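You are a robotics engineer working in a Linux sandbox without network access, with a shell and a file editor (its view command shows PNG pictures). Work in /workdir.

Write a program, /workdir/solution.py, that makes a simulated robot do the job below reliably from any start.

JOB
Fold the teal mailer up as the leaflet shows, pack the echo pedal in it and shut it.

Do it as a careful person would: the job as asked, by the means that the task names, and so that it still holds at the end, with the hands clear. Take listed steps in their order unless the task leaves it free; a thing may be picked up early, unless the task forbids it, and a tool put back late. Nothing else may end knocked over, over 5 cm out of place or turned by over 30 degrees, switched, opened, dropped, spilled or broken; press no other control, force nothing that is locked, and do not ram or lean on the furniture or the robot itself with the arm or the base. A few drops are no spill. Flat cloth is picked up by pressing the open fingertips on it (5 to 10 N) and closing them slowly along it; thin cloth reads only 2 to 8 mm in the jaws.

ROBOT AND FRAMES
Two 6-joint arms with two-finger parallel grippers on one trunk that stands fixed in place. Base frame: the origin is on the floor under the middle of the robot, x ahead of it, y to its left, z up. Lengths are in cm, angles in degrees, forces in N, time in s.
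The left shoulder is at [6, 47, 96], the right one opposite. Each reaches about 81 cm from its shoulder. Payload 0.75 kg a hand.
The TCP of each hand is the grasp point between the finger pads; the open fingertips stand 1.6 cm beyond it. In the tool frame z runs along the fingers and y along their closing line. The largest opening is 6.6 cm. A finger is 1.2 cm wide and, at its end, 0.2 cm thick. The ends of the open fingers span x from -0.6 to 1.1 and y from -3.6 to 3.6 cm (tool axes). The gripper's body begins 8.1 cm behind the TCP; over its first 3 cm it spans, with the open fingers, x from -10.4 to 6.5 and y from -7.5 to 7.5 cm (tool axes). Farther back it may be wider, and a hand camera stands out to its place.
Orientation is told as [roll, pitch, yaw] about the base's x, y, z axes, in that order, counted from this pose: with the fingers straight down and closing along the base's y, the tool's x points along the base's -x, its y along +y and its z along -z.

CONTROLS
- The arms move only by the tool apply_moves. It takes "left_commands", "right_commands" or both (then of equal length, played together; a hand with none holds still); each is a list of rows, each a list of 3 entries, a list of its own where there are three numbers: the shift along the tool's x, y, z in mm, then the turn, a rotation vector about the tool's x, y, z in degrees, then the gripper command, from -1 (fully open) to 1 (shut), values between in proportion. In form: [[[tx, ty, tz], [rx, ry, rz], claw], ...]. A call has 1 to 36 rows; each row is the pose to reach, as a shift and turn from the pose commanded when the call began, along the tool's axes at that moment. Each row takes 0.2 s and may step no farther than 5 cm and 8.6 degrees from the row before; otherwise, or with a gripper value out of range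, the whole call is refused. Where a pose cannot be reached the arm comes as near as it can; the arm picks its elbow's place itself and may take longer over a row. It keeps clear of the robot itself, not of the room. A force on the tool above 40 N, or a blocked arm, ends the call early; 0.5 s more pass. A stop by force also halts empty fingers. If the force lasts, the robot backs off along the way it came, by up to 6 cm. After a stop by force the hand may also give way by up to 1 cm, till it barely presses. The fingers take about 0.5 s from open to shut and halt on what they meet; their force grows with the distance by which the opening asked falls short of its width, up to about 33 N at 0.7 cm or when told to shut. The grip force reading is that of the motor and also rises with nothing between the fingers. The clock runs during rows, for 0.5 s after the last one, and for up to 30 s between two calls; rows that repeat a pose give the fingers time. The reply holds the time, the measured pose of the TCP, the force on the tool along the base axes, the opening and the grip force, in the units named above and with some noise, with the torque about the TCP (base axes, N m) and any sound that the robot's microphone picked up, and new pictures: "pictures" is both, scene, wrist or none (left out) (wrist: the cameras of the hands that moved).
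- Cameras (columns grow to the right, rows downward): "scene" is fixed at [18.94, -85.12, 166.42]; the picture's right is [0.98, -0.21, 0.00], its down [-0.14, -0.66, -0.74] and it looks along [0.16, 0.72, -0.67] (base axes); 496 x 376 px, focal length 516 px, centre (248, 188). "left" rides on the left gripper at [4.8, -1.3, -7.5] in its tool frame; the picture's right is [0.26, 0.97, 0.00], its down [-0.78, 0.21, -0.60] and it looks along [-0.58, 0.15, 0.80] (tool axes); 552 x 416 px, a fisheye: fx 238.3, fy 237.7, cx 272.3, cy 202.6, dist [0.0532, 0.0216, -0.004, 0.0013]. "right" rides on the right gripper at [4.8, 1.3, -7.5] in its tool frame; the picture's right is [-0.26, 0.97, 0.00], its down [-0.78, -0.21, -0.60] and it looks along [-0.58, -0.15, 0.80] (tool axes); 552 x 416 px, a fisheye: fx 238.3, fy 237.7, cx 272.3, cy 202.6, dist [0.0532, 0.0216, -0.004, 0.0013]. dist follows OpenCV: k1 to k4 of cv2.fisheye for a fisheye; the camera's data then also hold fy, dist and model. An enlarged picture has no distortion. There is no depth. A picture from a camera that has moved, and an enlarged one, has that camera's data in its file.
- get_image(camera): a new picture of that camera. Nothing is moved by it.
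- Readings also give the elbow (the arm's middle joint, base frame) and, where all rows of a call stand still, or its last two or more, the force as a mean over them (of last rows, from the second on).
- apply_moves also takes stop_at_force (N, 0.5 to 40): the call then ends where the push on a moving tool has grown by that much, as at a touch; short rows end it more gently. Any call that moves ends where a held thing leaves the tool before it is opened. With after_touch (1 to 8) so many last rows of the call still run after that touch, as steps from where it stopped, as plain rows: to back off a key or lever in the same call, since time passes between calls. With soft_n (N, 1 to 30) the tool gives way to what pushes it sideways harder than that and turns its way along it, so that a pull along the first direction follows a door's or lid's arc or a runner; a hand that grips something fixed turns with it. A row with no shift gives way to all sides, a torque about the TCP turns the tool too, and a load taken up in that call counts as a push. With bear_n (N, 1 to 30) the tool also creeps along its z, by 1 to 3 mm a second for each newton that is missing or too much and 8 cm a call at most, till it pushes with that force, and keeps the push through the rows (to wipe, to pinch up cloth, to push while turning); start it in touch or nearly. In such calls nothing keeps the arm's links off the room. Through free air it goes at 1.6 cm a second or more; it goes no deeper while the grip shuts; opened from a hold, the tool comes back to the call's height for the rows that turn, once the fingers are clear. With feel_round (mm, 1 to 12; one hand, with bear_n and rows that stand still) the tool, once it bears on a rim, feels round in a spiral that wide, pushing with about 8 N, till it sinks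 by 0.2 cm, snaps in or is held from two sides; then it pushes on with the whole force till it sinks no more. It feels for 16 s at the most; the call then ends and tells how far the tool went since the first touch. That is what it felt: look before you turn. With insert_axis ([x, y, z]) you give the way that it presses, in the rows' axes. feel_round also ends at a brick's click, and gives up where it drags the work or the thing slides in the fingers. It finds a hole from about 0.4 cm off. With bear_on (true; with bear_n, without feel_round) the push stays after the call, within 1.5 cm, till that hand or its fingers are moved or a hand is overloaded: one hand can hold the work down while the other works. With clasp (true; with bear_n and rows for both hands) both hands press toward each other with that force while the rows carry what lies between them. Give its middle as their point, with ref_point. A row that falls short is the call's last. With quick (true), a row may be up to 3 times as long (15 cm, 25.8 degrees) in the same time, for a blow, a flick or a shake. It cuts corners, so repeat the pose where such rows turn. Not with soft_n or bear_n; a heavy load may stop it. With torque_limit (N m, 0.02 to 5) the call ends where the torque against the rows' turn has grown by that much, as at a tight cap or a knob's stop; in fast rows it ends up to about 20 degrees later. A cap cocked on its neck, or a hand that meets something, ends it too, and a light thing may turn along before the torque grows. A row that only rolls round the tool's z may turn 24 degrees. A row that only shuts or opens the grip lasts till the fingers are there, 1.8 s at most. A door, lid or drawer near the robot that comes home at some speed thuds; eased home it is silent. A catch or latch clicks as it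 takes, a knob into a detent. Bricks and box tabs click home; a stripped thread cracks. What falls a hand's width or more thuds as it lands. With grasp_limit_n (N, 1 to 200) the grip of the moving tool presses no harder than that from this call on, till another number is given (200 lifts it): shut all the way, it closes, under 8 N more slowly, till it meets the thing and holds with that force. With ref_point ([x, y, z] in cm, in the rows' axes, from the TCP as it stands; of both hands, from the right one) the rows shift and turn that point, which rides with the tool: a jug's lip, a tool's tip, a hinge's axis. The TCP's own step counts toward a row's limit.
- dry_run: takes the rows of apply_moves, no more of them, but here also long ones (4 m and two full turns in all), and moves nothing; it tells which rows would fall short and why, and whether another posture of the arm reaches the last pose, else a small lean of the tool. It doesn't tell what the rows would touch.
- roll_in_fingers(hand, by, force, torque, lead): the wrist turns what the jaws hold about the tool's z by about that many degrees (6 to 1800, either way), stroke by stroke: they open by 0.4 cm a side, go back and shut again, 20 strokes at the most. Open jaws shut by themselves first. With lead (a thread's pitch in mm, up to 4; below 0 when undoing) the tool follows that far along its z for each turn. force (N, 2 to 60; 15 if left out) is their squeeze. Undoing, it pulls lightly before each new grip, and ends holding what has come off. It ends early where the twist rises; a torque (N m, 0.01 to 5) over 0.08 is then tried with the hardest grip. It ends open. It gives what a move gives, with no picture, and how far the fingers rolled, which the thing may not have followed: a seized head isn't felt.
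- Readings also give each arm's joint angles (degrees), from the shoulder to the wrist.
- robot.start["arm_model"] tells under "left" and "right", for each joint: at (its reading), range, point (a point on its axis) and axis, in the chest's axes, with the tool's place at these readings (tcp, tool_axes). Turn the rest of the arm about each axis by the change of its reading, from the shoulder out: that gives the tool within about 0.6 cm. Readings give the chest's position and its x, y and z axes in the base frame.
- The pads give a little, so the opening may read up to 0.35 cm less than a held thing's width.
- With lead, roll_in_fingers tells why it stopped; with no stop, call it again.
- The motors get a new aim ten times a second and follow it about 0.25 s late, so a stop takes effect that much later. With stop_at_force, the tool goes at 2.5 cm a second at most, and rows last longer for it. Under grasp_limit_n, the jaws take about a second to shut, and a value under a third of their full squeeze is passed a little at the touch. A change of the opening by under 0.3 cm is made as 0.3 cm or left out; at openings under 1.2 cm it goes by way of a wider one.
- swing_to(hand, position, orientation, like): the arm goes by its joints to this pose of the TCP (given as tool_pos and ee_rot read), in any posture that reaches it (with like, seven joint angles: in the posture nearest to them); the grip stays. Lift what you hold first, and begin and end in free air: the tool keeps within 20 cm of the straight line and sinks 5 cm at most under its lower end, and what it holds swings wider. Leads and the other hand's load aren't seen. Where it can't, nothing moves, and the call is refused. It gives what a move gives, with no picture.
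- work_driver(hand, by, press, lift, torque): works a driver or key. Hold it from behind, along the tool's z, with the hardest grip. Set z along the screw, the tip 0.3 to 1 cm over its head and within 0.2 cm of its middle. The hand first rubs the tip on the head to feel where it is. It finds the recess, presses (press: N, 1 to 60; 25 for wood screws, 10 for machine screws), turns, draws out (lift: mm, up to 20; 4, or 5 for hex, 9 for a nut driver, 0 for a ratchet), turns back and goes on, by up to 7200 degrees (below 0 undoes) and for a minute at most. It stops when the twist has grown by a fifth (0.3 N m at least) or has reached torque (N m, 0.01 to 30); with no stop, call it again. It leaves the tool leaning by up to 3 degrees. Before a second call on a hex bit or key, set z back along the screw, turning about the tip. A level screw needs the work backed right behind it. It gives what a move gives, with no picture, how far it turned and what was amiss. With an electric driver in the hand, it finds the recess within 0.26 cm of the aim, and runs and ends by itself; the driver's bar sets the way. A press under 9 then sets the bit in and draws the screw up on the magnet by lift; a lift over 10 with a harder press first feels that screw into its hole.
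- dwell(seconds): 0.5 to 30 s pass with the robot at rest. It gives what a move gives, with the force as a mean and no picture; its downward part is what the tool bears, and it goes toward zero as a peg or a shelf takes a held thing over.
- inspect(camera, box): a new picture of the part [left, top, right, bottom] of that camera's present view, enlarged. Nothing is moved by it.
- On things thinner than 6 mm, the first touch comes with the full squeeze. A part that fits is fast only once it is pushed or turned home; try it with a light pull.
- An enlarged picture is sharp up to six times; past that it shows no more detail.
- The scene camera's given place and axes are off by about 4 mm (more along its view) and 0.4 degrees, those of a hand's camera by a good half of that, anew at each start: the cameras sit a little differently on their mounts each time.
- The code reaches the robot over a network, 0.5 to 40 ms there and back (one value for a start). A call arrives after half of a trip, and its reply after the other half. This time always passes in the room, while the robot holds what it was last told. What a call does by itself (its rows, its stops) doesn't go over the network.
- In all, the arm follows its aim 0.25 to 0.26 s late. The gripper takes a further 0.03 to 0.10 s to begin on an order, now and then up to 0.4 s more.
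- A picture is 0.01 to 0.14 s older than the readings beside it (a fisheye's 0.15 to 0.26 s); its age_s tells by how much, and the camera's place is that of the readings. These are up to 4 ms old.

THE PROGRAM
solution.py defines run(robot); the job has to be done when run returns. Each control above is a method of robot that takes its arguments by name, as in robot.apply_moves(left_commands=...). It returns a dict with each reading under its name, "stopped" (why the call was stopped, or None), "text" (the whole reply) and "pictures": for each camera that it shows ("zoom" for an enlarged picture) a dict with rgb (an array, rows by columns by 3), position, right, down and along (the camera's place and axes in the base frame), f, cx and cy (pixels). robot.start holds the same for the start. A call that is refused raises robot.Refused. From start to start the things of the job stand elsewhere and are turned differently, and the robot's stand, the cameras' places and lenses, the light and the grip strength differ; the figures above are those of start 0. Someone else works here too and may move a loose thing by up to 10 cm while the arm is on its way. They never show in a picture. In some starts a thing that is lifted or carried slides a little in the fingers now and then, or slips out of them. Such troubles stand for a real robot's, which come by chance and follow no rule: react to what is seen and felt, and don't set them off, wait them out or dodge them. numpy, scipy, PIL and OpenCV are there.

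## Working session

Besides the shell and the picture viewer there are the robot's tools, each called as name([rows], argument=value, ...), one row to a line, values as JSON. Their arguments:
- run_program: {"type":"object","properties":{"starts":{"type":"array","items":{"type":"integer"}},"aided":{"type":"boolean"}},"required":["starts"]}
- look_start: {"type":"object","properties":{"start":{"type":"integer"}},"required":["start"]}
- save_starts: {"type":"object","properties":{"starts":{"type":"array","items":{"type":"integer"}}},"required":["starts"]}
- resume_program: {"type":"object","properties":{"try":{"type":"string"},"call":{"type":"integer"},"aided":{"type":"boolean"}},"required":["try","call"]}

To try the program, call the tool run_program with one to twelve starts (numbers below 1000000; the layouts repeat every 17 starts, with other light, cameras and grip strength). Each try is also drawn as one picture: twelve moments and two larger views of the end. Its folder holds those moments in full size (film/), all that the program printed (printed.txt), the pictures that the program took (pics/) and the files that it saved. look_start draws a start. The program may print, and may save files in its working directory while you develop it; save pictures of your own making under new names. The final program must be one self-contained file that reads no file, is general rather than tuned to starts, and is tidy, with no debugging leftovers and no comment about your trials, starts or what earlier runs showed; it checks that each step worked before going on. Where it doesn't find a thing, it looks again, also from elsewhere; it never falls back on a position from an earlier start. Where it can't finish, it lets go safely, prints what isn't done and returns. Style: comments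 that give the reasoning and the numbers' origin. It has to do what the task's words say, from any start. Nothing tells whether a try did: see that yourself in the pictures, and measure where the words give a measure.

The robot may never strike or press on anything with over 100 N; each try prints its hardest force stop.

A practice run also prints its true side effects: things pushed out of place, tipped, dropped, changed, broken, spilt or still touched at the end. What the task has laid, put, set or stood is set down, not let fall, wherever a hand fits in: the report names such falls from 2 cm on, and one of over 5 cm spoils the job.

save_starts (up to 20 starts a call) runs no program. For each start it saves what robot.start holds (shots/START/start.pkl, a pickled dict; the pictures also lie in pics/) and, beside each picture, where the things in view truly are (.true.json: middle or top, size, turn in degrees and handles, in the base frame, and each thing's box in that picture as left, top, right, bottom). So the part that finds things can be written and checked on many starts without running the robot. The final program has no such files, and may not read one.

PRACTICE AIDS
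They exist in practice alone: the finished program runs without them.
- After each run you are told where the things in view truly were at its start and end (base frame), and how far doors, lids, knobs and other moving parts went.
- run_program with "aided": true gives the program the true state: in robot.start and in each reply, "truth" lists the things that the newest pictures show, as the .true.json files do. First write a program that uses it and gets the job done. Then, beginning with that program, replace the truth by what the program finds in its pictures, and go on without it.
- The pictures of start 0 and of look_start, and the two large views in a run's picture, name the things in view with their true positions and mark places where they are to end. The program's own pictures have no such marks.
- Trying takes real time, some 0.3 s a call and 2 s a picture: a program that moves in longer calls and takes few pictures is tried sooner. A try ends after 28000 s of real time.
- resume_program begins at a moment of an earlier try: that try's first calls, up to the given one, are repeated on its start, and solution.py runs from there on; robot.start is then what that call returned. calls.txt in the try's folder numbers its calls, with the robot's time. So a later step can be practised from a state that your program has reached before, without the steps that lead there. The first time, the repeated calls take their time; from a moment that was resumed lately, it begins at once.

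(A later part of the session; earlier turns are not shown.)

run_program(starts=[1001,2002,3003,4004,5005,6006,7007,8008], aided=true)

```text
start 1001: the program ran to its end; ended at 121 s after 108 calls; force stops 0; side effects: none; picture: runs/041_start1001/film.png
truly, at the start (base frame, cm): teal mailer middle [35.8, 6.9, 74.1], turned -110.0 degrees; echo pedal middle [59.2, -23.2, 76.1], turned 109.0 degrees; teal mailer inside top [36.2, 6.8, 74.3], turned -110.0 degrees; teal mailer front wall middle [27.8, 9.9, 74.1], turned to 0.0 degrees (shut 90.0, open 0.0); teal mailer left outer wall middle [40.2, 18.7, 74.1], turned to -0.0 degrees (shut 90.0, open 0.0); teal mailer left front ear middle [32.0, 21.2, 74.1], turned to -0.0 degrees (shut 90.0, open 0.0); teal mailer back wall middle [44.0, 3.9, 74.1], turned to -0.0 degrees (shut 90.0, open 0.0); teal mailer left wall top middle [41.3, 21.6, 74.1], turned to 0.0 degrees (shut 90.0, open 0.0); teal mailer right outer wall middle [31.5, -4.9, 74.1], turned to -0.0 degrees (shut 90.0, open 0.0); teal mailer right front ear middle [23.7, -1.5, 74.1], turned to -0.0 degrees (shut 90.0, open 0.0); teal mailer left back ear middle [48.0, 15.3, 74.1], turned to 0.0 degrees (shut 90.0, open 0.0); teal mailer left inner wall middle [42.3, 24.5, 74.1], turned to 0.0 degrees (shut 90.0, open 0.0); teal mailer right wall top middle [30.4, -7.8, 74.1], turned to 0.0 degrees (shut 90.0, open 0.0); teal mailer right back ear middle [39.7, -7.4, 74.1], turned to 0.0 degrees (shut 90.0, open 0.0); teal mailer right inner wall middle [29.4, -10.7, 74.1], turned to 0.0 degrees (shut 90.0, open 0.0); teal mailer lid middle [51.9, 1.0, 74.1], turned to -0.0 degrees (shut 90.0, open 0.0)
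truly, at the end (base frame, cm): teal mailer middle [35.8, 6.9, 74.1], turned -110.0 degrees; echo pedal middle [59.1, -23.0, 76.1], turned 109.0 degrees; teal mailer inside top [36.2, 6.8, 74.3], turned -110.0 degrees; teal mailer left front ear middle [32.0, 21.2, 74.1], turned to -0.0 degrees (shut 90.0, open 0.0); teal mailer right front ear middle [23.7, -1.5, 74.1], turned to -0.0 degrees (shut 90.0, open 0.0); teal mailer right outer wall middle [31.5, -4.9, 74.1], turned to -0.0 degrees (shut 90.0, open 0.0); teal mailer left outer wall middle [40.2, 18.7, 74.1], turned to -0.0 degrees (shut 90.0, open 0.0); teal mailer left wall top middle [41.3, 21.6, 74.1], turned to 0.0 degrees (shut 90.0, open 0.0); teal mailer right wall top middle [30.4, -7.8, 74.1], turned to 0.0 degrees (shut 90.0, open 0.0); teal mailer left inner wall middle [42.3, 24.5, 74.1], turned to 0.0 degrees (shut 90.0, open 0.0); teal mailer right inner wall middle [29.4, -10.7, 74.1], turned to 0.0 degrees (shut 90.0, open 0.0); teal mailer right back ear middle [39.7, -7.4, 74.1], turned to 0.0 degrees (shut 90.0, open 0.0); teal mailer left back ear middle [48.0, 15.3, 74.1], turned to 0.0 degrees (shut 90.0, open 0.0); teal mailer front wall middle [27.8, 9.9, 74.1], turned to 0.0 degrees (shut 90.0, open 0.0); teal mailer back wall middle [44.0, 3.9, 74.1], turned to -0.0 degrees (shut 90.0, open 0.0); teal mailer right lid wing middle [48.4, -9.1, 74.1], turned to 0.0 degrees (shut 90.0, open 0.0)
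truly, parts that move: teal mailer front wall turns from 90 (shut) to 0 (open) degrees: 0 at the start, 0 to 0 on the way, 0 at the end; teal mailer left outer wall turns from 90 (shut) to 0 (open) degrees: -0 at the start, -0 to -0 on the way, -0 at the end; teal mailer left front ear turns from 90 (shut) to 0 (open) degrees: -0 at the start, -0 to -0 on the way, -0 at the end; teal mailer back wall turns from 90 (shut) to 0 (open) degrees: -0 at the start, -0 to -0 on the way, -0 at the end; teal mailer left wall top turns from 90 (shut) to 0 (open) degrees: 0 at the start, 0 to 0 on the way, 0 at the end; teal mailer right outer wall turns from 90 (shut) to 0 (open) degrees: -0 at the start, -0 to -0 on the way, -0 at the end; teal mailer right front ear turns from 90 (shut) to 0 (open) degrees: -0 at the start, -0 to -0 on the way, -0 at the end; teal mailer left back ear turns from 90 (shut) to 0 (open) degrees: 0 at the start, 0 to 0 on the way, 0 at the end
DONE 3

start 2002: the program ran to its end; ended at 137 s after 108 calls; force stops 0; side effects: none; picture: runs/041_start2002/film.png
truly, at the start (base frame, cm): teal mailer middle [29.5, -0.3, 74.1], turned -74.0 degrees; echo pedal middle [52.4, -23.7, 76.1], turned 79.0 degrees; teal mailer inside top [29.9, -0.2, 74.3], turned -74.0 degrees; teal mailer left back ear middle [34.4, 13.7, 74.1], turned to 0.0 degrees (shut 90.0, open 0.0); teal mailer back wall middle [37.9, 2.1, 74.1], turned to -0.0 degrees (shut 90.0, open 0.0); teal mailer left outer wall middle [26.1, 11.8, 74.1], turned to -0.0 degrees (shut 90.0, open 0.0); teal mailer left wall top middle [25.2, 14.7, 74.1], turned to 0.0 degrees (shut 90.0, open 0.0); teal mailer left lid wing middle [43.2, 14.8, 74.1], turned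 to 0.0 degrees (shut 90.0, open 0.0); teal mailer lid middle [46.0, 4.4, 74.1], turned to -0.0 degrees (shut 90.0, open 0.0); teal mailer left inner wall middle [24.4, 17.7, 74.1], turned to 0.0 degrees (shut 90.0, open 0.0); teal mailer left front ear middle [18.0, 8.9, 74.1], turned to -0.0 degrees (shut 90.0, open 0.0); teal mailer front wall middle [21.3, -2.7, 74.1], turned to 0.0 degrees (shut 90.0, open 0.0); teal mailer right back ear middle [41.1, -9.6, 74.1], turned to 0.0 degrees (shut 90.0, open 0.0); teal mailer right wall top middle [33.9, -15.4, 74.1], turned to 0.0 degrees (shut 90.0, open 0.0); teal mailer right inner wall middle [34.7, -18.3, 74.1], turned to 0.0 degrees (shut 90.0, open 0.0); teal mailer tuck flap middle [53.8, 6.7, 74.1], turned to -0.0 degrees (shut 90.0, open 0.0)
truly, at the end (base frame, cm): teal mailer middle [29.5, -0.3, 74.1], turned -74.0 degrees; echo pedal middle [52.3, -23.8, 76.1], turned 80.0 degrees; teal mailer inside top [29.9, -0.2, 74.3], turned -74.0 degrees; teal mailer left front ear middle [18.0, 8.9, 74.1], turned to -0.0 degrees (shut 90.0, open 0.0); teal mailer left outer wall middle [26.1, 11.8, 74.1], turned to -0.0 degrees (shut 90.0, open 0.0); teal mailer right front ear middle [24.7, -14.3, 74.1], turned to -0.0 degrees (shut 90.0, open 0.0); teal mailer left wall top middle [25.2, 14.7, 74.1], turned to 0.0 degrees (shut 90.0, open 0.0); teal mailer right outer wall middle [33.0, -12.4, 74.1], turned to -0.0 degrees (shut 90.0, open 0.0); teal mailer right wall top middle [33.9, -15.4, 74.1], turned to 0.0 degrees (shut 90.0, open 0.0); teal mailer left inner wall middle [24.4, 17.7, 74.1], turned to 0.0 degrees (shut 90.0, open 0.0); teal mailer right inner wall middle [34.7, -18.3, 74.1], turned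 to 0.0 degrees (shut 90.0, open 0.0); teal mailer left back ear middle [34.4, 13.7, 74.1], turned to 0.0 degrees (shut 90.0, open 0.0); teal mailer right back ear middle [41.1, -9.6, 74.1], turned to 0.0 degrees (shut 90.0, open 0.0); teal mailer front wall middle [21.3, -2.7, 74.1], turned to 0.0 degrees (shut 90.0, open 0.0); teal mailer back wall middle [37.9, 2.1, 74.1], turned to -0.0 degrees (shut 90.0, open 0.0); teal mailer left lid wing middle [43.2, 14.8, 74.1], turned to 0.0 degrees (shut 90.0, open 0.0)
truly, parts that move: teal mailer left back ear turns from 90 (shut) to 0 (open) degrees: 0 at the start, 0 to 0 on the way, 0 at the end; teal mailer back wall turns from 90 (shut) to 0 (open) degrees: -0 at the start, -0 to -0 on the way, -0 at the end; teal mailer left outer wall turns from 90 (shut) to 0 (open) degrees: -0 at the start, -0 to -0 on the way, -0 at the end; teal mailer left wall top turns from 90 (shut) to 0 (open) degrees: 0 at the start, 0 to 0 on the way, 0 at the end; teal mailer left lid wing turns from 90 (shut) to 0 (open) degrees: 0 at the start, 0 to 0 on the way, 0 at the end; teal mailer lid turns from 90 (shut) to 0 (open) degrees: -0 at the start, -0 to -0 on the way, -0 at the end; teal mailer left inner wall turns from 90 (shut) to 0 (open) degrees: 0 at the start, 0 to 0 on the way, 0 at the end; teal mailer left front ear turns from 90 (shut) to 0 (open) degrees: -0 at the start, -0 to -0 on the way, -0 at the end
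DONE 3

start 3003: the program ran to its end; ended at 125 s after 108 calls; force stops 0; side effects: none; picture: runs/041_start3003/film.png
truly, at the start (base frame, cm): teal mailer middle [29.7, -6.5, 74.1], turned -54.0 degrees; echo pedal middle [54.3, -24.2, 76.1], turned -100.0 degrees; teal mailer inside top [30.0, -6.2, 74.3], turned -54.0 degrees; teal mailer left back ear middle [29.5, 8.3, 74.1], turned to 0.0 degrees (shut 90.0, open 0.0); teal mailer left outer wall middle [22.3, 3.7, 74.1], turned to -0.0 degrees (shut 90.0, open 0.0); teal mailer left wall top middle [20.5, 6.2, 74.1], turned to 0.0 degrees (shut 90.0, open 0.0); teal mailer right inner wall middle [40.7, -21.6, 74.1], turned to 0.0 degrees (shut 90.0, open 0.0); teal mailer back wall middle [36.7, -1.4, 74.1], turned to -0.0 degrees (shut 90.0, open 0.0); teal mailer left inner wall middle [18.7, 8.7, 74.1], turned to 0.0 degrees (shut 90.0, open 0.0); teal mailer left lid wing middle [37.4, 12.3, 74.1], turned to 0.0 degrees (shut 90.0, open 0.0); teal mailer right wall top middle [38.9, -19.2, 74.1], turned to 0.0 degrees (shut 90.0, open 0.0); teal mailer left front ear middle [15.7, -1.7, 74.1], turned to -0.0 degrees (shut 90.0, open 0.0); teal mailer lid middle [43.6, 3.6, 74.1], turned to -0.0 degrees (shut 90.0, open 0.0); teal mailer right front ear middle [29.9, -21.3, 74.1], turned to -0.0 degrees (shut 90.0, open 0.0); teal mailer right outer wall middle [37.1, -16.7, 74.1], turned to -0.0 degrees (shut 90.0, open 0.0); teal mailer front wall middle [22.7, -11.5, 74.1], turned to 0.0 degrees (shut 90.0, open 0.0)
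truly, at the end (base frame, cm): teal mailer middle [29.7, -6.5, 74.1], turned -54.0 degrees; echo pedal middle [54.4, -23.9, 76.1], turned -100.0 degrees; teal mailer inside top [30.0, -6.2, 74.3], turned -54.0 degrees; teal mailer left wall top middle [20.5, 6.2, 74.1], turned to 0.0 degrees (shut 90.0, open 0.0); teal mailer right front ear middle [29.9, -21.3, 74.1], turned to -0.0 degrees (shut 90.0, open 0.0); teal mailer left outer wall middle [22.3, 3.7, 74.1], turned to -0.0 degrees (shut 90.0, open 0.0); teal mailer left inner wall middle [18.7, 8.7, 74.1], turned to 0.0 degrees (shut 90.0, open 0.0); teal mailer left front ear middle [15.7, -1.7, 74.1], turned to -0.0 degrees (shut 90.0, open 0.0); teal mailer right outer wall middle [37.1, -16.7, 74.1], turned to -0.0 degrees (shut 90.0, open 0.0); teal mailer right wall top middle [38.9, -19.2, 74.1], turned to 0.0 degrees (shut 90.0, open 0.0); teal mailer right inner wall middle [40.7, -21.6, 74.1], turned to 0.0 degrees (shut 90.0, open 0.0); teal mailer left back ear middle [29.5, 8.3, 74.1], turned to 0.0 degrees (shut 90.0, open 0.0); teal mailer front wall middle [22.7, -11.5, 74.1], turned to 0.0 degrees (shut 90.0, open 0.0); teal mailer right back ear middle [43.7, -11.3, 74.1], turned to 0.0 degrees (shut 90.0, open 0.0); teal mailer back wall middle [36.7, -1.4, 74.1], turned to -0.0 degrees (shut 90.0, open 0.0); teal mailer left lid wing middle [37.4, 12.3, 74.1], turned to 0.0 degrees (shut 90.0, open 0.0)
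truly, parts that move: teal mailer left back ear turns from 90 (shut) to 0 (open) degrees: 0 at the start, 0 to 0 on the way, 0 at the end; teal mailer left outer wall turns from 90 (shut) to 0 (open) degrees: -0 at the start, -0 to -0 on the way, -0 at the end; teal mailer left wall top turns from 90 (shut) to 0 (open) degrees: 0 at the start, 0 to 0 on the way, 0 at the end; teal mailer right inner wall turns from 90 (shut) to 0 (open) degrees: 0 at the start, 0 to 0 on the way, 0 at the end; teal mailer back wall turns from 90 (shut) to 0 (open) degrees: -0 at the start, -0 to -0 on the way, -0 at the end; teal mailer left inner wall turns from 90 (shut) to 0 (open) degrees: 0 at the start, 0 to 0 on the way, 0 at the end; teal mailer left lid wing turns from 90 (shut) to 0 (open) degrees: 0 at the start, 0 to 0 on the way, 0 at the end; teal mailer right wall top turns from 90 (shut) to 0 (open) degrees: 0 at the start, 0 to 0 on the way, 0 at the end
DONE 3

start 4004: the program ran to its end; ended at 129 s after 108 calls; force stops 0; side effects: none; picture: runs/041_start4004/film.png
truly, at the start (base frame, cm): teal mailer middle [33.0, 4.2, 74.1], turned -67.0 degrees; echo pedal middle [57.5, -24.2, 76.1], turned 22.0 degrees; teal mailer inside top [33.4, 4.3, 74.3], turned -67.0 degrees; teal mailer left outer wall middle [28.0, 15.8, 74.1], turned to -0.0 degrees (shut 90.0, open 0.0); teal mailer left back ear middle [36.0, 18.7, 74.1], turned to 0.0 degrees (shut 90.0, open 0.0); teal mailer left wall top middle [26.8, 18.6, 74.1], turned to 0.0 degrees (shut 90.0, open 0.0); teal mailer left inner wall middle [25.6, 21.4, 74.1], turned to 0.0 degrees (shut 90.0, open 0.0); teal mailer back wall middle [41.0, 7.6, 74.1], turned to -0.0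 degrees (shut 90.0, open 0.0); teal mailer left front ear middle [20.4, 11.9, 74.1], turned to -0.0 degrees (shut 90.0, open 0.0); teal mailer right front ear middle [29.9, -10.3, 74.1], turned to -0.0 degrees (shut 90.0, open 0.0); teal mailer left lid wing middle [44.7, 20.8, 74.1], turned to 0.0 degrees (shut 90.0, open 0.0); teal mailer front wall middle [25.1, 0.8, 74.1], turned to 0.0 degrees (shut 90.0, open 0.0); teal mailer right inner wall middle [40.4, -13.0, 74.1], turned to 0.0 degrees (shut 90.0, open 0.0); teal mailer right wall top middle [39.2, -10.2, 74.1], turned to 0.0 degrees (shut 90.0, open 0.0); teal mailer right outer wall middle [38.0, -7.4, 74.1], turned to -0.0 degrees (shut 90.0, open 0.0); teal mailer lid middle [48.7, 11.0, 74.1], turned to -0.0 degrees (shut 90.0, open 0.0)
truly, at the end (base frame, cm): teal mailer middle [33.0, 4.2, 74.1], turned -67.0 degrees; echo pedal middle [57.4, -24.5, 76.1], turned 24.0 degrees; teal mailer inside top [33.4, 4.3, 74.3], turned -67.0 degrees; teal mailer left front ear middle [20.4, 11.9, 74.1], turned to -0.0 degrees (shut 90.0, open 0.0); teal mailer right front ear middle [29.9, -10.3, 74.1], turned to -0.0 degrees (shut 90.0, open 0.0); teal mailer left outer wall middle [28.0, 15.8, 74.1], turned to -0.0 degrees (shut 90.0, open 0.0); teal mailer left wall top middle [26.8, 18.6, 74.1], turned to 0.0 degrees (shut 90.0, open 0.0); teal mailer right outer wall middle [38.0, -7.4, 74.1], turned to -0.0 degrees (shut 90.0, open 0.0); teal mailer right wall top middle [39.2, -10.2, 74.1], turned to 0.0 degrees (shut 90.0, open 0.0); teal mailer left inner wall middle [25.6, 21.4, 74.1], turned to 0.0 degrees (shut 90.0, open 0.0); teal mailer right inner wall middle [40.4, -13.0, 74.1], turned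 to 0.0 degrees (shut 90.0, open 0.0); teal mailer left back ear middle [36.0, 18.7, 74.1], turned to 0.0 degrees (shut 90.0, open 0.0); teal mailer right back ear middle [45.6, -3.6, 74.1], turned to 0.0 degrees (shut 90.0, open 0.0); teal mailer front wall middle [25.1, 0.8, 74.1], turned to 0.0 degrees (shut 90.0, open 0.0); teal mailer back wall middle [41.0, 7.6, 74.1], turned to -0.0 degrees (shut 90.0, open 0.0); teal mailer right lid wing middle [53.1, 1.2, 74.1], turned to 0.0 degrees (shut 90.0, open 0.0)
truly, parts that move: teal mailer left outer wall turns from 90 (shut) to 0 (open) degrees: -0 at the start, -0 to -0 on the way, -0 at the end; teal mailer left back ear turns from 90 (shut) to 0 (open) degrees: 0 at the start, 0 to 0 on the way, 0 at the end; teal mailer left wall top turns from 90 (shut) to 0 (open) degrees: 0 at the start, 0 to 0 on the way, 0 at the end; teal mailer left inner wall turns from 90 (shut) to 0 (open) degrees: 0 at the start, 0 to 0 on the way, 0 at the end; teal mailer back wall turns from 90 (shut) to 0 (open) degrees: -0 at the start, -0 to -0 on the way, -0 at the end; teal mailer left front ear turns from 90 (shut) to 0 (open) degrees: -0 at the start, -0 to -0 on the way, -0 at the end; teal mailer right front ear turns from 90 (shut) to 0 (open) degrees: -0 at the start, -0 to -0 on the way, -0 at the end; teal mailer left lid wing turns from 90 (shut) to 0 (open) degrees: 0 at the start, 0 to 0 on the way, 0 at the end
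DONE 3

start 5005: the program ran to its end; ended at 140 s after 108 calls; force stops 0; side effects: none; picture: runs/041_start5005/film.png
truly, at the start (base frame, cm): teal mailer middle [31.0, -0.5, 74.1], turned -85.0 degrees; echo pedal middle [52.3, -21.7, 76.1], turned -93.0 degrees; teal mailer inside top [31.4, -0.4, 74.3], turned -85.0 degrees; teal mailer left back ear middle [38.5, 12.3, 74.1], turned to 0.0 degrees (shut 90.0, open 0.0); teal mailer back wall middle [39.6, 0.2, 74.1], turned to -0.0 degrees (shut 90.0, open 0.0); teal mailer left outer wall middle [29.9, 12.1, 74.1], turned to -0.0 degrees (shut 90.0, open 0.0); teal mailer left wall top middle [29.7, 15.2, 74.1], turned to 0.0 degrees (shut 90.0, open 0.0); teal mailer right inner wall middle [32.5, -19.1, 74.1], turned to 0.0 degrees (shut 90.0, open 0.0); teal mailer left inner wall middle [29.4, 18.2, 74.1], turned to 0.0 degrees (shut 90.0, open 0.0); teal mailer left lid wing middle [47.3, 11.6, 74.1], turned to 0.0 degrees (shut 90.0, open 0.0); teal mailer lid middle [48.1, 0.9, 74.1], turned to -0.0 degrees (shut 90.0, open 0.0); teal mailer left front ear middle [21.5, 10.9, 74.1], turned to -0.0 degrees (shut 90.0, open 0.0); teal mailer right back ear middle [40.5, -11.8, 74.1], turned to 0.0 degrees (shut 90.0, open 0.0); teal mailer front wall middle [22.4, -1.2, 74.1], turned to 0.0 degrees (shut 90.0, open 0.0); teal mailer right wall top middle [32.3, -16.1, 74.1], turned to 0.0 degrees (shut 90.0, open 0.0); teal mailer right lid wing middle [49.1, -9.7, 74.1], turned to 0.0 degrees (shut 90.0, open 0.0)
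truly, at the end (base frame, cm): teal mailer middle [31.0, -0.5, 74.1], turned -85.0 degrees; echo pedal middle [52.1, -21.8, 76.1], turned -93.0 degrees; teal mailer inside top [31.4, -0.4, 74.3], turned -85.0 degrees; teal mailer left front ear middle [21.5, 10.9, 74.1], turned to -0.0 degrees (shut 90.0, open 0.0); teal mailer right front ear middle [23.5, -13.2, 74.1], turned to -0.0 degrees (shut 90.0, open 0.0); teal mailer left outer wall middle [29.9, 12.1, 74.1], turned to -0.0 degrees (shut 90.0, open 0.0); teal mailer left wall top middle [29.7, 15.2, 74.1], turned to 0.0 degrees (shut 90.0, open 0.0); teal mailer right outer wall middle [32.0, -13.0, 74.1], turned to -0.0 degrees (shut 90.0, open 0.0); teal mailer right wall top middle [32.3, -16.1, 74.1], turned to 0.0 degrees (shut 90.0, open 0.0); teal mailer left inner wall middle [29.4, 18.2, 74.1], turned to 0.0 degrees (shut 90.0, open 0.0); teal mailer right inner wall middle [32.5, -19.1, 74.1], turned to 0.0 degrees (shut 90.0, open 0.0); teal mailer left back ear middle [38.5, 12.3, 74.1], turned to 0.0 degrees (shut 90.0, open 0.0); teal mailer right back ear middle [40.5, -11.8, 74.1], turned to 0.0 degrees (shut 90.0, open 0.0); teal mailer front wall middle [22.4, -1.2, 74.1], turned to 0.0 degrees (shut 90.0, open 0.0); teal mailer back wall middle [39.6, 0.2, 74.1], turned to -0.0 degrees (shut 90.0, open 0.0); teal mailer left lid wing middle [47.3, 11.6, 74.1], turned to 0.0 degrees (shut 90.0, open 0.0)
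truly, parts that move: teal mailer left back ear turns from 90 (shut) to 0 (open) degrees: 0 at the start, 0 to 0 on the way, 0 at the end; teal mailer back wall turns from 90 (shut) to 0 (open) degrees: -0 at the start, -0 to -0 on the way, -0 at the end; teal mailer left outer wall turns from 90 (shut) to 0 (open) degrees: -0 at the start, -0 to -0 on the way, -0 at the end; teal mailer left wall top turns from 90 (shut) to 0 (open) degrees: 0 at the start, 0 to 0 on the way, 0 at the end; teal mailer right inner wall turns from 90 (shut) to 0 (open) degrees: 0 at the start, 0 to 0 on the way, 0 at the end; teal mailer left inner wall turns from 90 (shut) to 0 (open) degrees: 0 at the start, 0 to 0 on the way, 0 at the end; teal mailer left lid wing turns from 90 (shut) to 0 (open) degrees: 0 at the start, 0 to 0 on the way, 0 at the end; teal mailer lid turns from 90 (shut) to 0 (open) degrees: -0 at the start, -0 to -0 on the way, -0 at the end
DONE 3

start 6006: the program ran to its end; ended at 119 s after 108 calls; force stops 0; side effects: none; picture: runs/041_start6006/film.png
truly, at the start (base frame, cm): teal mailer middle [34.3, 7.0, 74.1], turned -116.0 degrees; echo pedal middle [57.5, -24.1, 76.1], turned -72.0 degrees; teal mailer inside top [34.7, 6.8, 74.3], turned -116.0 degrees; teal mailer front wall middle [26.6, 10.8, 74.1], turned to 0.0 degrees (shut 90.0, open 0.0); teal mailer left outer wall middle [40.0, 18.3, 74.1], turned to -0.0 degrees (shut 90.0, open 0.0); teal mailer left front ear middle [32.1, 21.6, 74.1], turned to -0.0 degrees (shut 90.0, open 0.0); teal mailer back wall middle [42.1, 3.1, 74.1], turned to -0.0 degrees (shut 90.0, open 0.0); teal mailer left wall top middle [41.3, 21.0, 74.1], turned to 0.0 degrees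 (shut 90.0, open 0.0); teal mailer left back ear middle [47.4, 14.0, 74.1], turned to 0.0 degrees (shut 90.0, open 0.0); teal mailer left inner wall middle [42.7, 23.8, 74.1], turned to 0.0 degrees (shut 90.0, open 0.0); teal mailer right back ear middle [36.6, -7.6, 74.1], turned to 0.0 degrees (shut 90.0, open 0.0); teal mailer right lid wing middle [45.1, -10.3, 74.1], turned to 0.0 degrees (shut 90.0, open 0.0); teal mailer right outer wall middle [28.7, -4.3, 74.1], turned to -0.0 degrees (shut 90.0, open 0.0); teal mailer right front ear middle [21.3, 0.0, 74.1], turned to -0.0 degrees (shut 90.0, open 0.0); teal mailer right inner wall middle [26.0, -9.8, 74.1], turned to 0.0 degrees (shut 90.0, open 0.0); teal mailer right wall top middle [27.4, -7.0, 74.1], turned to 0.0 degrees (shut 90.0, open 0.0)
truly, at the end (base frame, cm): teal mailer middle [34.3, 7.0, 74.1], turned -116.0 degrees; echo pedal middle [57.5, -24.1, 76.1], turned -72.0 degrees; teal mailer inside top [34.7, 6.8, 74.3], turned -116.0 degrees; teal mailer left front ear middle [32.1, 21.6, 74.1], turned to -0.0 degrees (shut 90.0, open 0.0); teal mailer left outer wall middle [40.0, 18.3, 74.1], turned to -0.0 degrees (shut 90.0, open 0.0); teal mailer left wall top middle [41.3, 21.0, 74.1], turned to 0.0 degrees (shut 90.0, open 0.0); teal mailer right front ear middle [21.3, 0.0, 74.1], turned to -0.0 degrees (shut 90.0, open 0.0); teal mailer right outer wall middle [28.7, -4.3, 74.1], turned to -0.0 degrees (shut 90.0, open 0.0); teal mailer right wall top middle [27.4, -7.0, 74.1], turned to 0.0 degrees (shut 90.0, open 0.0); teal mailer right inner wall middle [26.0, -9.8, 74.1], turned to 0.0 degrees (shut 90.0, open 0.0); teal mailer left inner wall middle [42.7, 23.8, 74.1],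 turned to 0.0 degrees (shut 90.0, open 0.0); teal mailer right back ear middle [36.6, -7.6, 74.1], turned to 0.0 degrees (shut 90.0, open 0.0); teal mailer left back ear middle [47.4, 14.0, 74.1], turned to 0.0 degrees (shut 90.0, open 0.0); teal mailer front wall middle [26.6, 10.8, 74.1], turned to 0.0 degrees (shut 90.0, open 0.0); teal mailer back wall middle [42.1, 3.1, 74.1], turned to -0.0 degrees (shut 90.0, open 0.0); teal mailer right lid wing middle [45.1, -10.3, 74.1], turned to 0.0 degrees (shut 90.0, open 0.0)
truly, parts that move: teal mailer front wall turns from 90 (shut) to 0 (open) degrees: 0 at the start, 0 to 0 on the way, 0 at the end; teal mailer left outer wall turns from 90 (shut) to 0 (open) degrees: -0 at the start, -0 to -0 on the way, -0 at the end; teal mailer left front ear turns from 90 (shut) to 0 (open) degrees: -0 at the start, -0 to -0 on the way, -0 at the end; teal mailer back wall turns from 90 (shut) to 0 (open) degrees: -0 at the start, -0 to -0 on the way, -0 at the end; teal mailer left wall top turns from 90 (shut) to 0 (open) degrees: 0 at the start, 0 to 0 on the way, 0 at the end; teal mailer left back ear turns from 90 (shut) to 0 (open) degrees: 0 at the start, 0 to 0 on the way, 0 at the end; teal mailer left inner wall turns from 90 (shut) to 0 (open) degrees: 0 at the start, 0 to 0 on the way, 0 at the end; teal mailer right back ear turns from 90 (shut) to 0 (open) degrees: 0 at the start, 0 to 0 on the way, 0 at the end
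DONE 3

start 7007: the program ran to its end; ended at 124 s after 110 calls; force stops 0; side effects: none; picture: runs/041_start7007/film.png
truly, at the start (base frame, cm): teal mailer middle [35.9, 0.0, 74.1], turned -117.0 degrees; echo pedal middle [59.6, -21.4, 76.1], turned -81.0 degrees; teal mailer inside top [36.3, -0.2, 74.3], turned -117.0 degrees; teal mailer left front ear middle [33.7, 14.6, 74.1], turned to -0.0 degrees (shut 90.0, open 0.0); teal mailer left outer wall middle [41.5, 11.2, 74.1], turned to -0.0 degrees (shut 90.0, open 0.0); teal mailer front wall middle [28.2, 3.8, 74.1], turned to 0.0 degrees (shut 90.0, open 0.0); teal mailer left wall top middle [42.9, 14.0, 74.1], turned to 0.0 degrees (shut 90.0, open 0.0); teal mailer right inner wall middle [27.5, -16.8, 74.1], turned to 0.0 degrees (shut 90.0, open 0.0); teal mailer right back ear middle [38.1, -14.7, 74.1], turned to 0.0 degrees (shut 90.0, open 0.0); teal mailer left inner wall middle [44.3, 16.7, 74.1], turned to 0.0 degrees (shut 90.0, open 0.0); teal mailer right wall top middle [28.9, -14.1, 74.1], turned to 0.0 degrees (shut 90.0, open 0.0); teal mailer right outer wall middle [30.3, -11.3, 74.1], turned to -0.0 degrees (shut 90.0, open 0.0); teal mailer left back ear middle [48.9, 7.0, 74.1], turned to 0.0 degrees (shut 90.0, open 0.0); teal mailer right lid wing middle [46.6, -17.3, 74.1], turned to 0.0 degrees (shut 90.0, open 0.0); teal mailer back wall middle [43.7, -3.9, 74.1], turned to -0.0 degrees (shut 90.0, open 0.0); teal mailer right front ear middle [22.9, -7.0, 74.1], turned to -0.0 degrees (shut 90.0, open 0.0)
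truly, at the end (base frame, cm): teal mailer middle [35.9, 0.0, 74.1], turned -117.0 degrees; echo pedal middle [53.6, -24.2, 76.1], turned -79.0 degrees; teal mailer inside top [36.3, -0.2, 74.3], turned -117.0 degrees; teal mailer left front ear middle [33.7, 14.6, 74.1], turned to -0.0 degrees (shut 90.0, open 0.0); teal mailer left outer wall middle [41.5, 11.2, 74.1], turned to -0.0 degrees (shut 90.0, open 0.0); teal mailer left wall top middle [42.9, 14.0, 74.1], turned to 0.0 degrees (shut 90.0, open 0.0); teal mailer right outer wall middle [30.3, -11.3, 74.1], turned to -0.0 degrees (shut 90.0, open 0.0); teal mailer right front ear middle [22.9, -7.0, 74.1], turned to -0.0 degrees (shut 90.0, open 0.0); teal mailer right wall top middle [28.9, -14.1, 74.1], turned to 0.0 degrees (shut 90.0, open 0.0); teal mailer left inner wall middle [44.3, 16.7, 74.1], turned to 0.0 degrees (shut 90.0, open 0.0); teal mailer right inner wall middle [27.5, -16.8, 74.1], turned to 0.0 degrees (shut 90.0, open 0.0); teal mailer right back ear middle [38.1, -14.7, 74.1], turned to 0.0 degrees (shut 90.0, open 0.0); teal mailer left back ear middle [48.9, 7.0, 74.1], turned to 0.0 degrees (shut 90.0, open 0.0); teal mailer front wall middle [28.2, 3.8, 74.1], turned to 0.0 degrees (shut 90.0, open 0.0); teal mailer back wall middle [43.7, -3.9, 74.1], turned to -0.0 degrees (shut 90.0, open 0.0); teal mailer right lid wing middle [46.6, -17.3, 74.1], turned to 0.0 degrees (shut 90.0, open 0.0)
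truly, parts that move: teal mailer left front ear turns from 90 (shut) to 0 (open) degrees: -0 at the start, -0 to -0 on the way, -0 at the end; teal mailer left outer wall turns from 90 (shut) to 0 (open) degrees: -0 at the start, -0 to -0 on the way, -0 at the end; teal mailer front wall turns from 90 (shut) to 0 (open) degrees: 0 at the start, 0 to 0 on the way, 0 at the end; teal mailer left wall top turns from 90 (shut) to 0 (open) degrees: 0 at the start, 0 to 0 on the way, 0 at the end; teal mailer right inner wall turns from 90 (shut) to 0 (open) degrees: 0 at the start, 0 to 0 on the way, 0 at the end; teal mailer right back ear turns from 90 (shut) to 0 (open) degrees: 0 at the start, 0 to 0 on the way, 0 at the end; teal mailer left inner wall turns from 90 (shut) to 0 (open) degrees: 0 at the start, 0 to 0 on the way, 0 at the end; teal mailer right wall top turns from 90 (shut) to 0 (open) degrees: 0 at the start, 0 to 0 on the way, 0 at the end
DONE 3

start 8008: the program ran to its end; ended at 125 s after 108 calls; force stops 0; side effects: none; picture: runs/041_start8008/film.png
truly, at the start (base frame, cm): teal mailer middle [38.4, 11.0, 74.1], turned -85.0 degrees; echo pedal middle [57.8, -24.1, 76.1], turned -3.0 degrees; teal mailer inside top [38.8, 11.1, 74.3], turned -85.0 degrees; teal mailer left outer wall middle [37.2, 23.6, 74.1], turned to -0.0 degrees (shut 90.0, open 0.0); teal mailer left wall top middle [37.0, 26.7, 74.1], turned to 0.0 degrees (shut 90.0, open 0.0); teal mailer back wall middle [47.0, 11.8, 74.1], turned to -0.0 degrees (shut 90.0, open 0.0); teal mailer front wall middle [29.8, 10.3, 74.1], turned to 0.0 degrees (shut 90.0, open 0.0); teal mailer left back ear middle [45.8, 23.8, 74.1], turned to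 0.0 degrees (shut 90.0, open 0.0); teal mailer left front ear middle [28.8, 22.3, 74.1], turned to -0.0 degrees (shut 90.0, open 0.0); teal mailer left inner wall middle [36.7, 29.7, 74.1], turned to 0.0 degrees (shut 90.0, open 0.0); teal mailer left lid wing middle [54.6, 23.2, 74.1], turned to 0.0 degrees (shut 90.0, open 0.0); teal mailer lid middle [55.5, 12.6, 74.1], turned to -0.0 degrees (shut 90.0, open 0.0); teal mailer right outer wall middle [39.5, -1.5, 74.1], turned to -0.0 degrees (shut 90.0, open 0.0); teal mailer right back ear middle [47.9, -0.2, 74.1], turned to 0.0 degrees (shut 90.0, open 0.0); teal mailer right front ear middle [31.0, -1.8, 74.1], turned to -0.0 degrees (shut 90.0, open 0.0); teal mailer right wall top middle [39.8, -4.6, 74.1], turned to 0.0 degrees (shut 90.0, open 0.0)
truly, at the end (base frame, cm): teal mailer middle [38.4, 11.0, 74.1], turned -85.0 degrees; echo pedal middle [57.3, -23.8, 76.1], turned -4.0 degrees; teal mailer inside top [38.8, 11.1, 74.3], turned -85.0 degrees; teal mailer left front ear middle [28.8, 22.3, 74.1], turned to -0.0 degrees (shut 90.0, open 0.0); teal mailer right front ear middle [31.0, -1.8, 74.1], turned to -0.0 degrees (shut 90.0, open 0.0); teal mailer left outer wall middle [37.2, 23.6, 74.1], turned to -0.0 degrees (shut 90.0, open 0.0); teal mailer left wall top middle [37.0, 26.7, 74.1], turned to 0.0 degrees (shut 90.0, open 0.0); teal mailer right outer wall middle [39.5, -1.5, 74.1], turned to -0.0 degrees (shut 90.0, open 0.0); teal mailer right wall top middle [39.8, -4.6, 74.1], turned to 0.0 degrees (shut 90.0, open 0.0); teal mailer left inner wall middle [36.7, 29.7, 74.1], turned to 0.0 degrees (shut 90.0, open 0.0); teal mailer right inner wall middle [40.1, -7.6, 74.1],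 turned to 0.0 degrees (shut 90.0, open 0.0); teal mailer left back ear middle [45.8, 23.8, 74.1], turned to 0.0 degrees (shut 90.0, open 0.0); teal mailer right back ear middle [47.9, -0.2, 74.1], turned to 0.0 degrees (shut 90.0, open 0.0); teal mailer front wall middle [29.8, 10.3, 74.1], turned to 0.0 degrees (shut 90.0, open 0.0); teal mailer back wall middle [47.0, 11.8, 74.1], turned to -0.0 degrees (shut 90.0, open 0.0); teal mailer left lid wing middle [54.6, 23.2, 74.1], turned to 0.0 degrees (shut 90.0, open 0.0)
truly, parts that move: teal mailer left outer wall turns from 90 (shut) to 0 (open) degrees: -0 at the start, -0 to -0 on the way, -0 at the end; teal mailer left wall top turns from 90 (shut) to 0 (open) degrees: 0 at the start, 0 to 0 on the way, 0 at the end; teal mailer back wall turns from 90 (shut) to 0 (open) degrees: -0 at the start, -0 to -0 on the way, -0 at the end; teal mailer front wall turns from 90 (shut) to 0 (open) degrees: 0 at the start, 0 to 0 on the way, 0 at the end; teal mailer left back ear turns from 90 (shut) to 0 (open) degrees: 0 at the start, 0 to 0 on the way, 0 at the end; teal mailer left front ear turns from 90 (shut) to 0 (open) degrees: -0 at the start, -0 to -0 on the way, -0 at the end; teal mailer left inner wall turns from 90 (shut) to 0 (open) degrees: 0 at the start, 0 to 0 on the way, 0 at the end; teal mailer left lid wing turns from 90 (shut) to 0 (open) degrees: 0 at the start, 0 to 0 on the way, 0 at the end
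DONE 3
```

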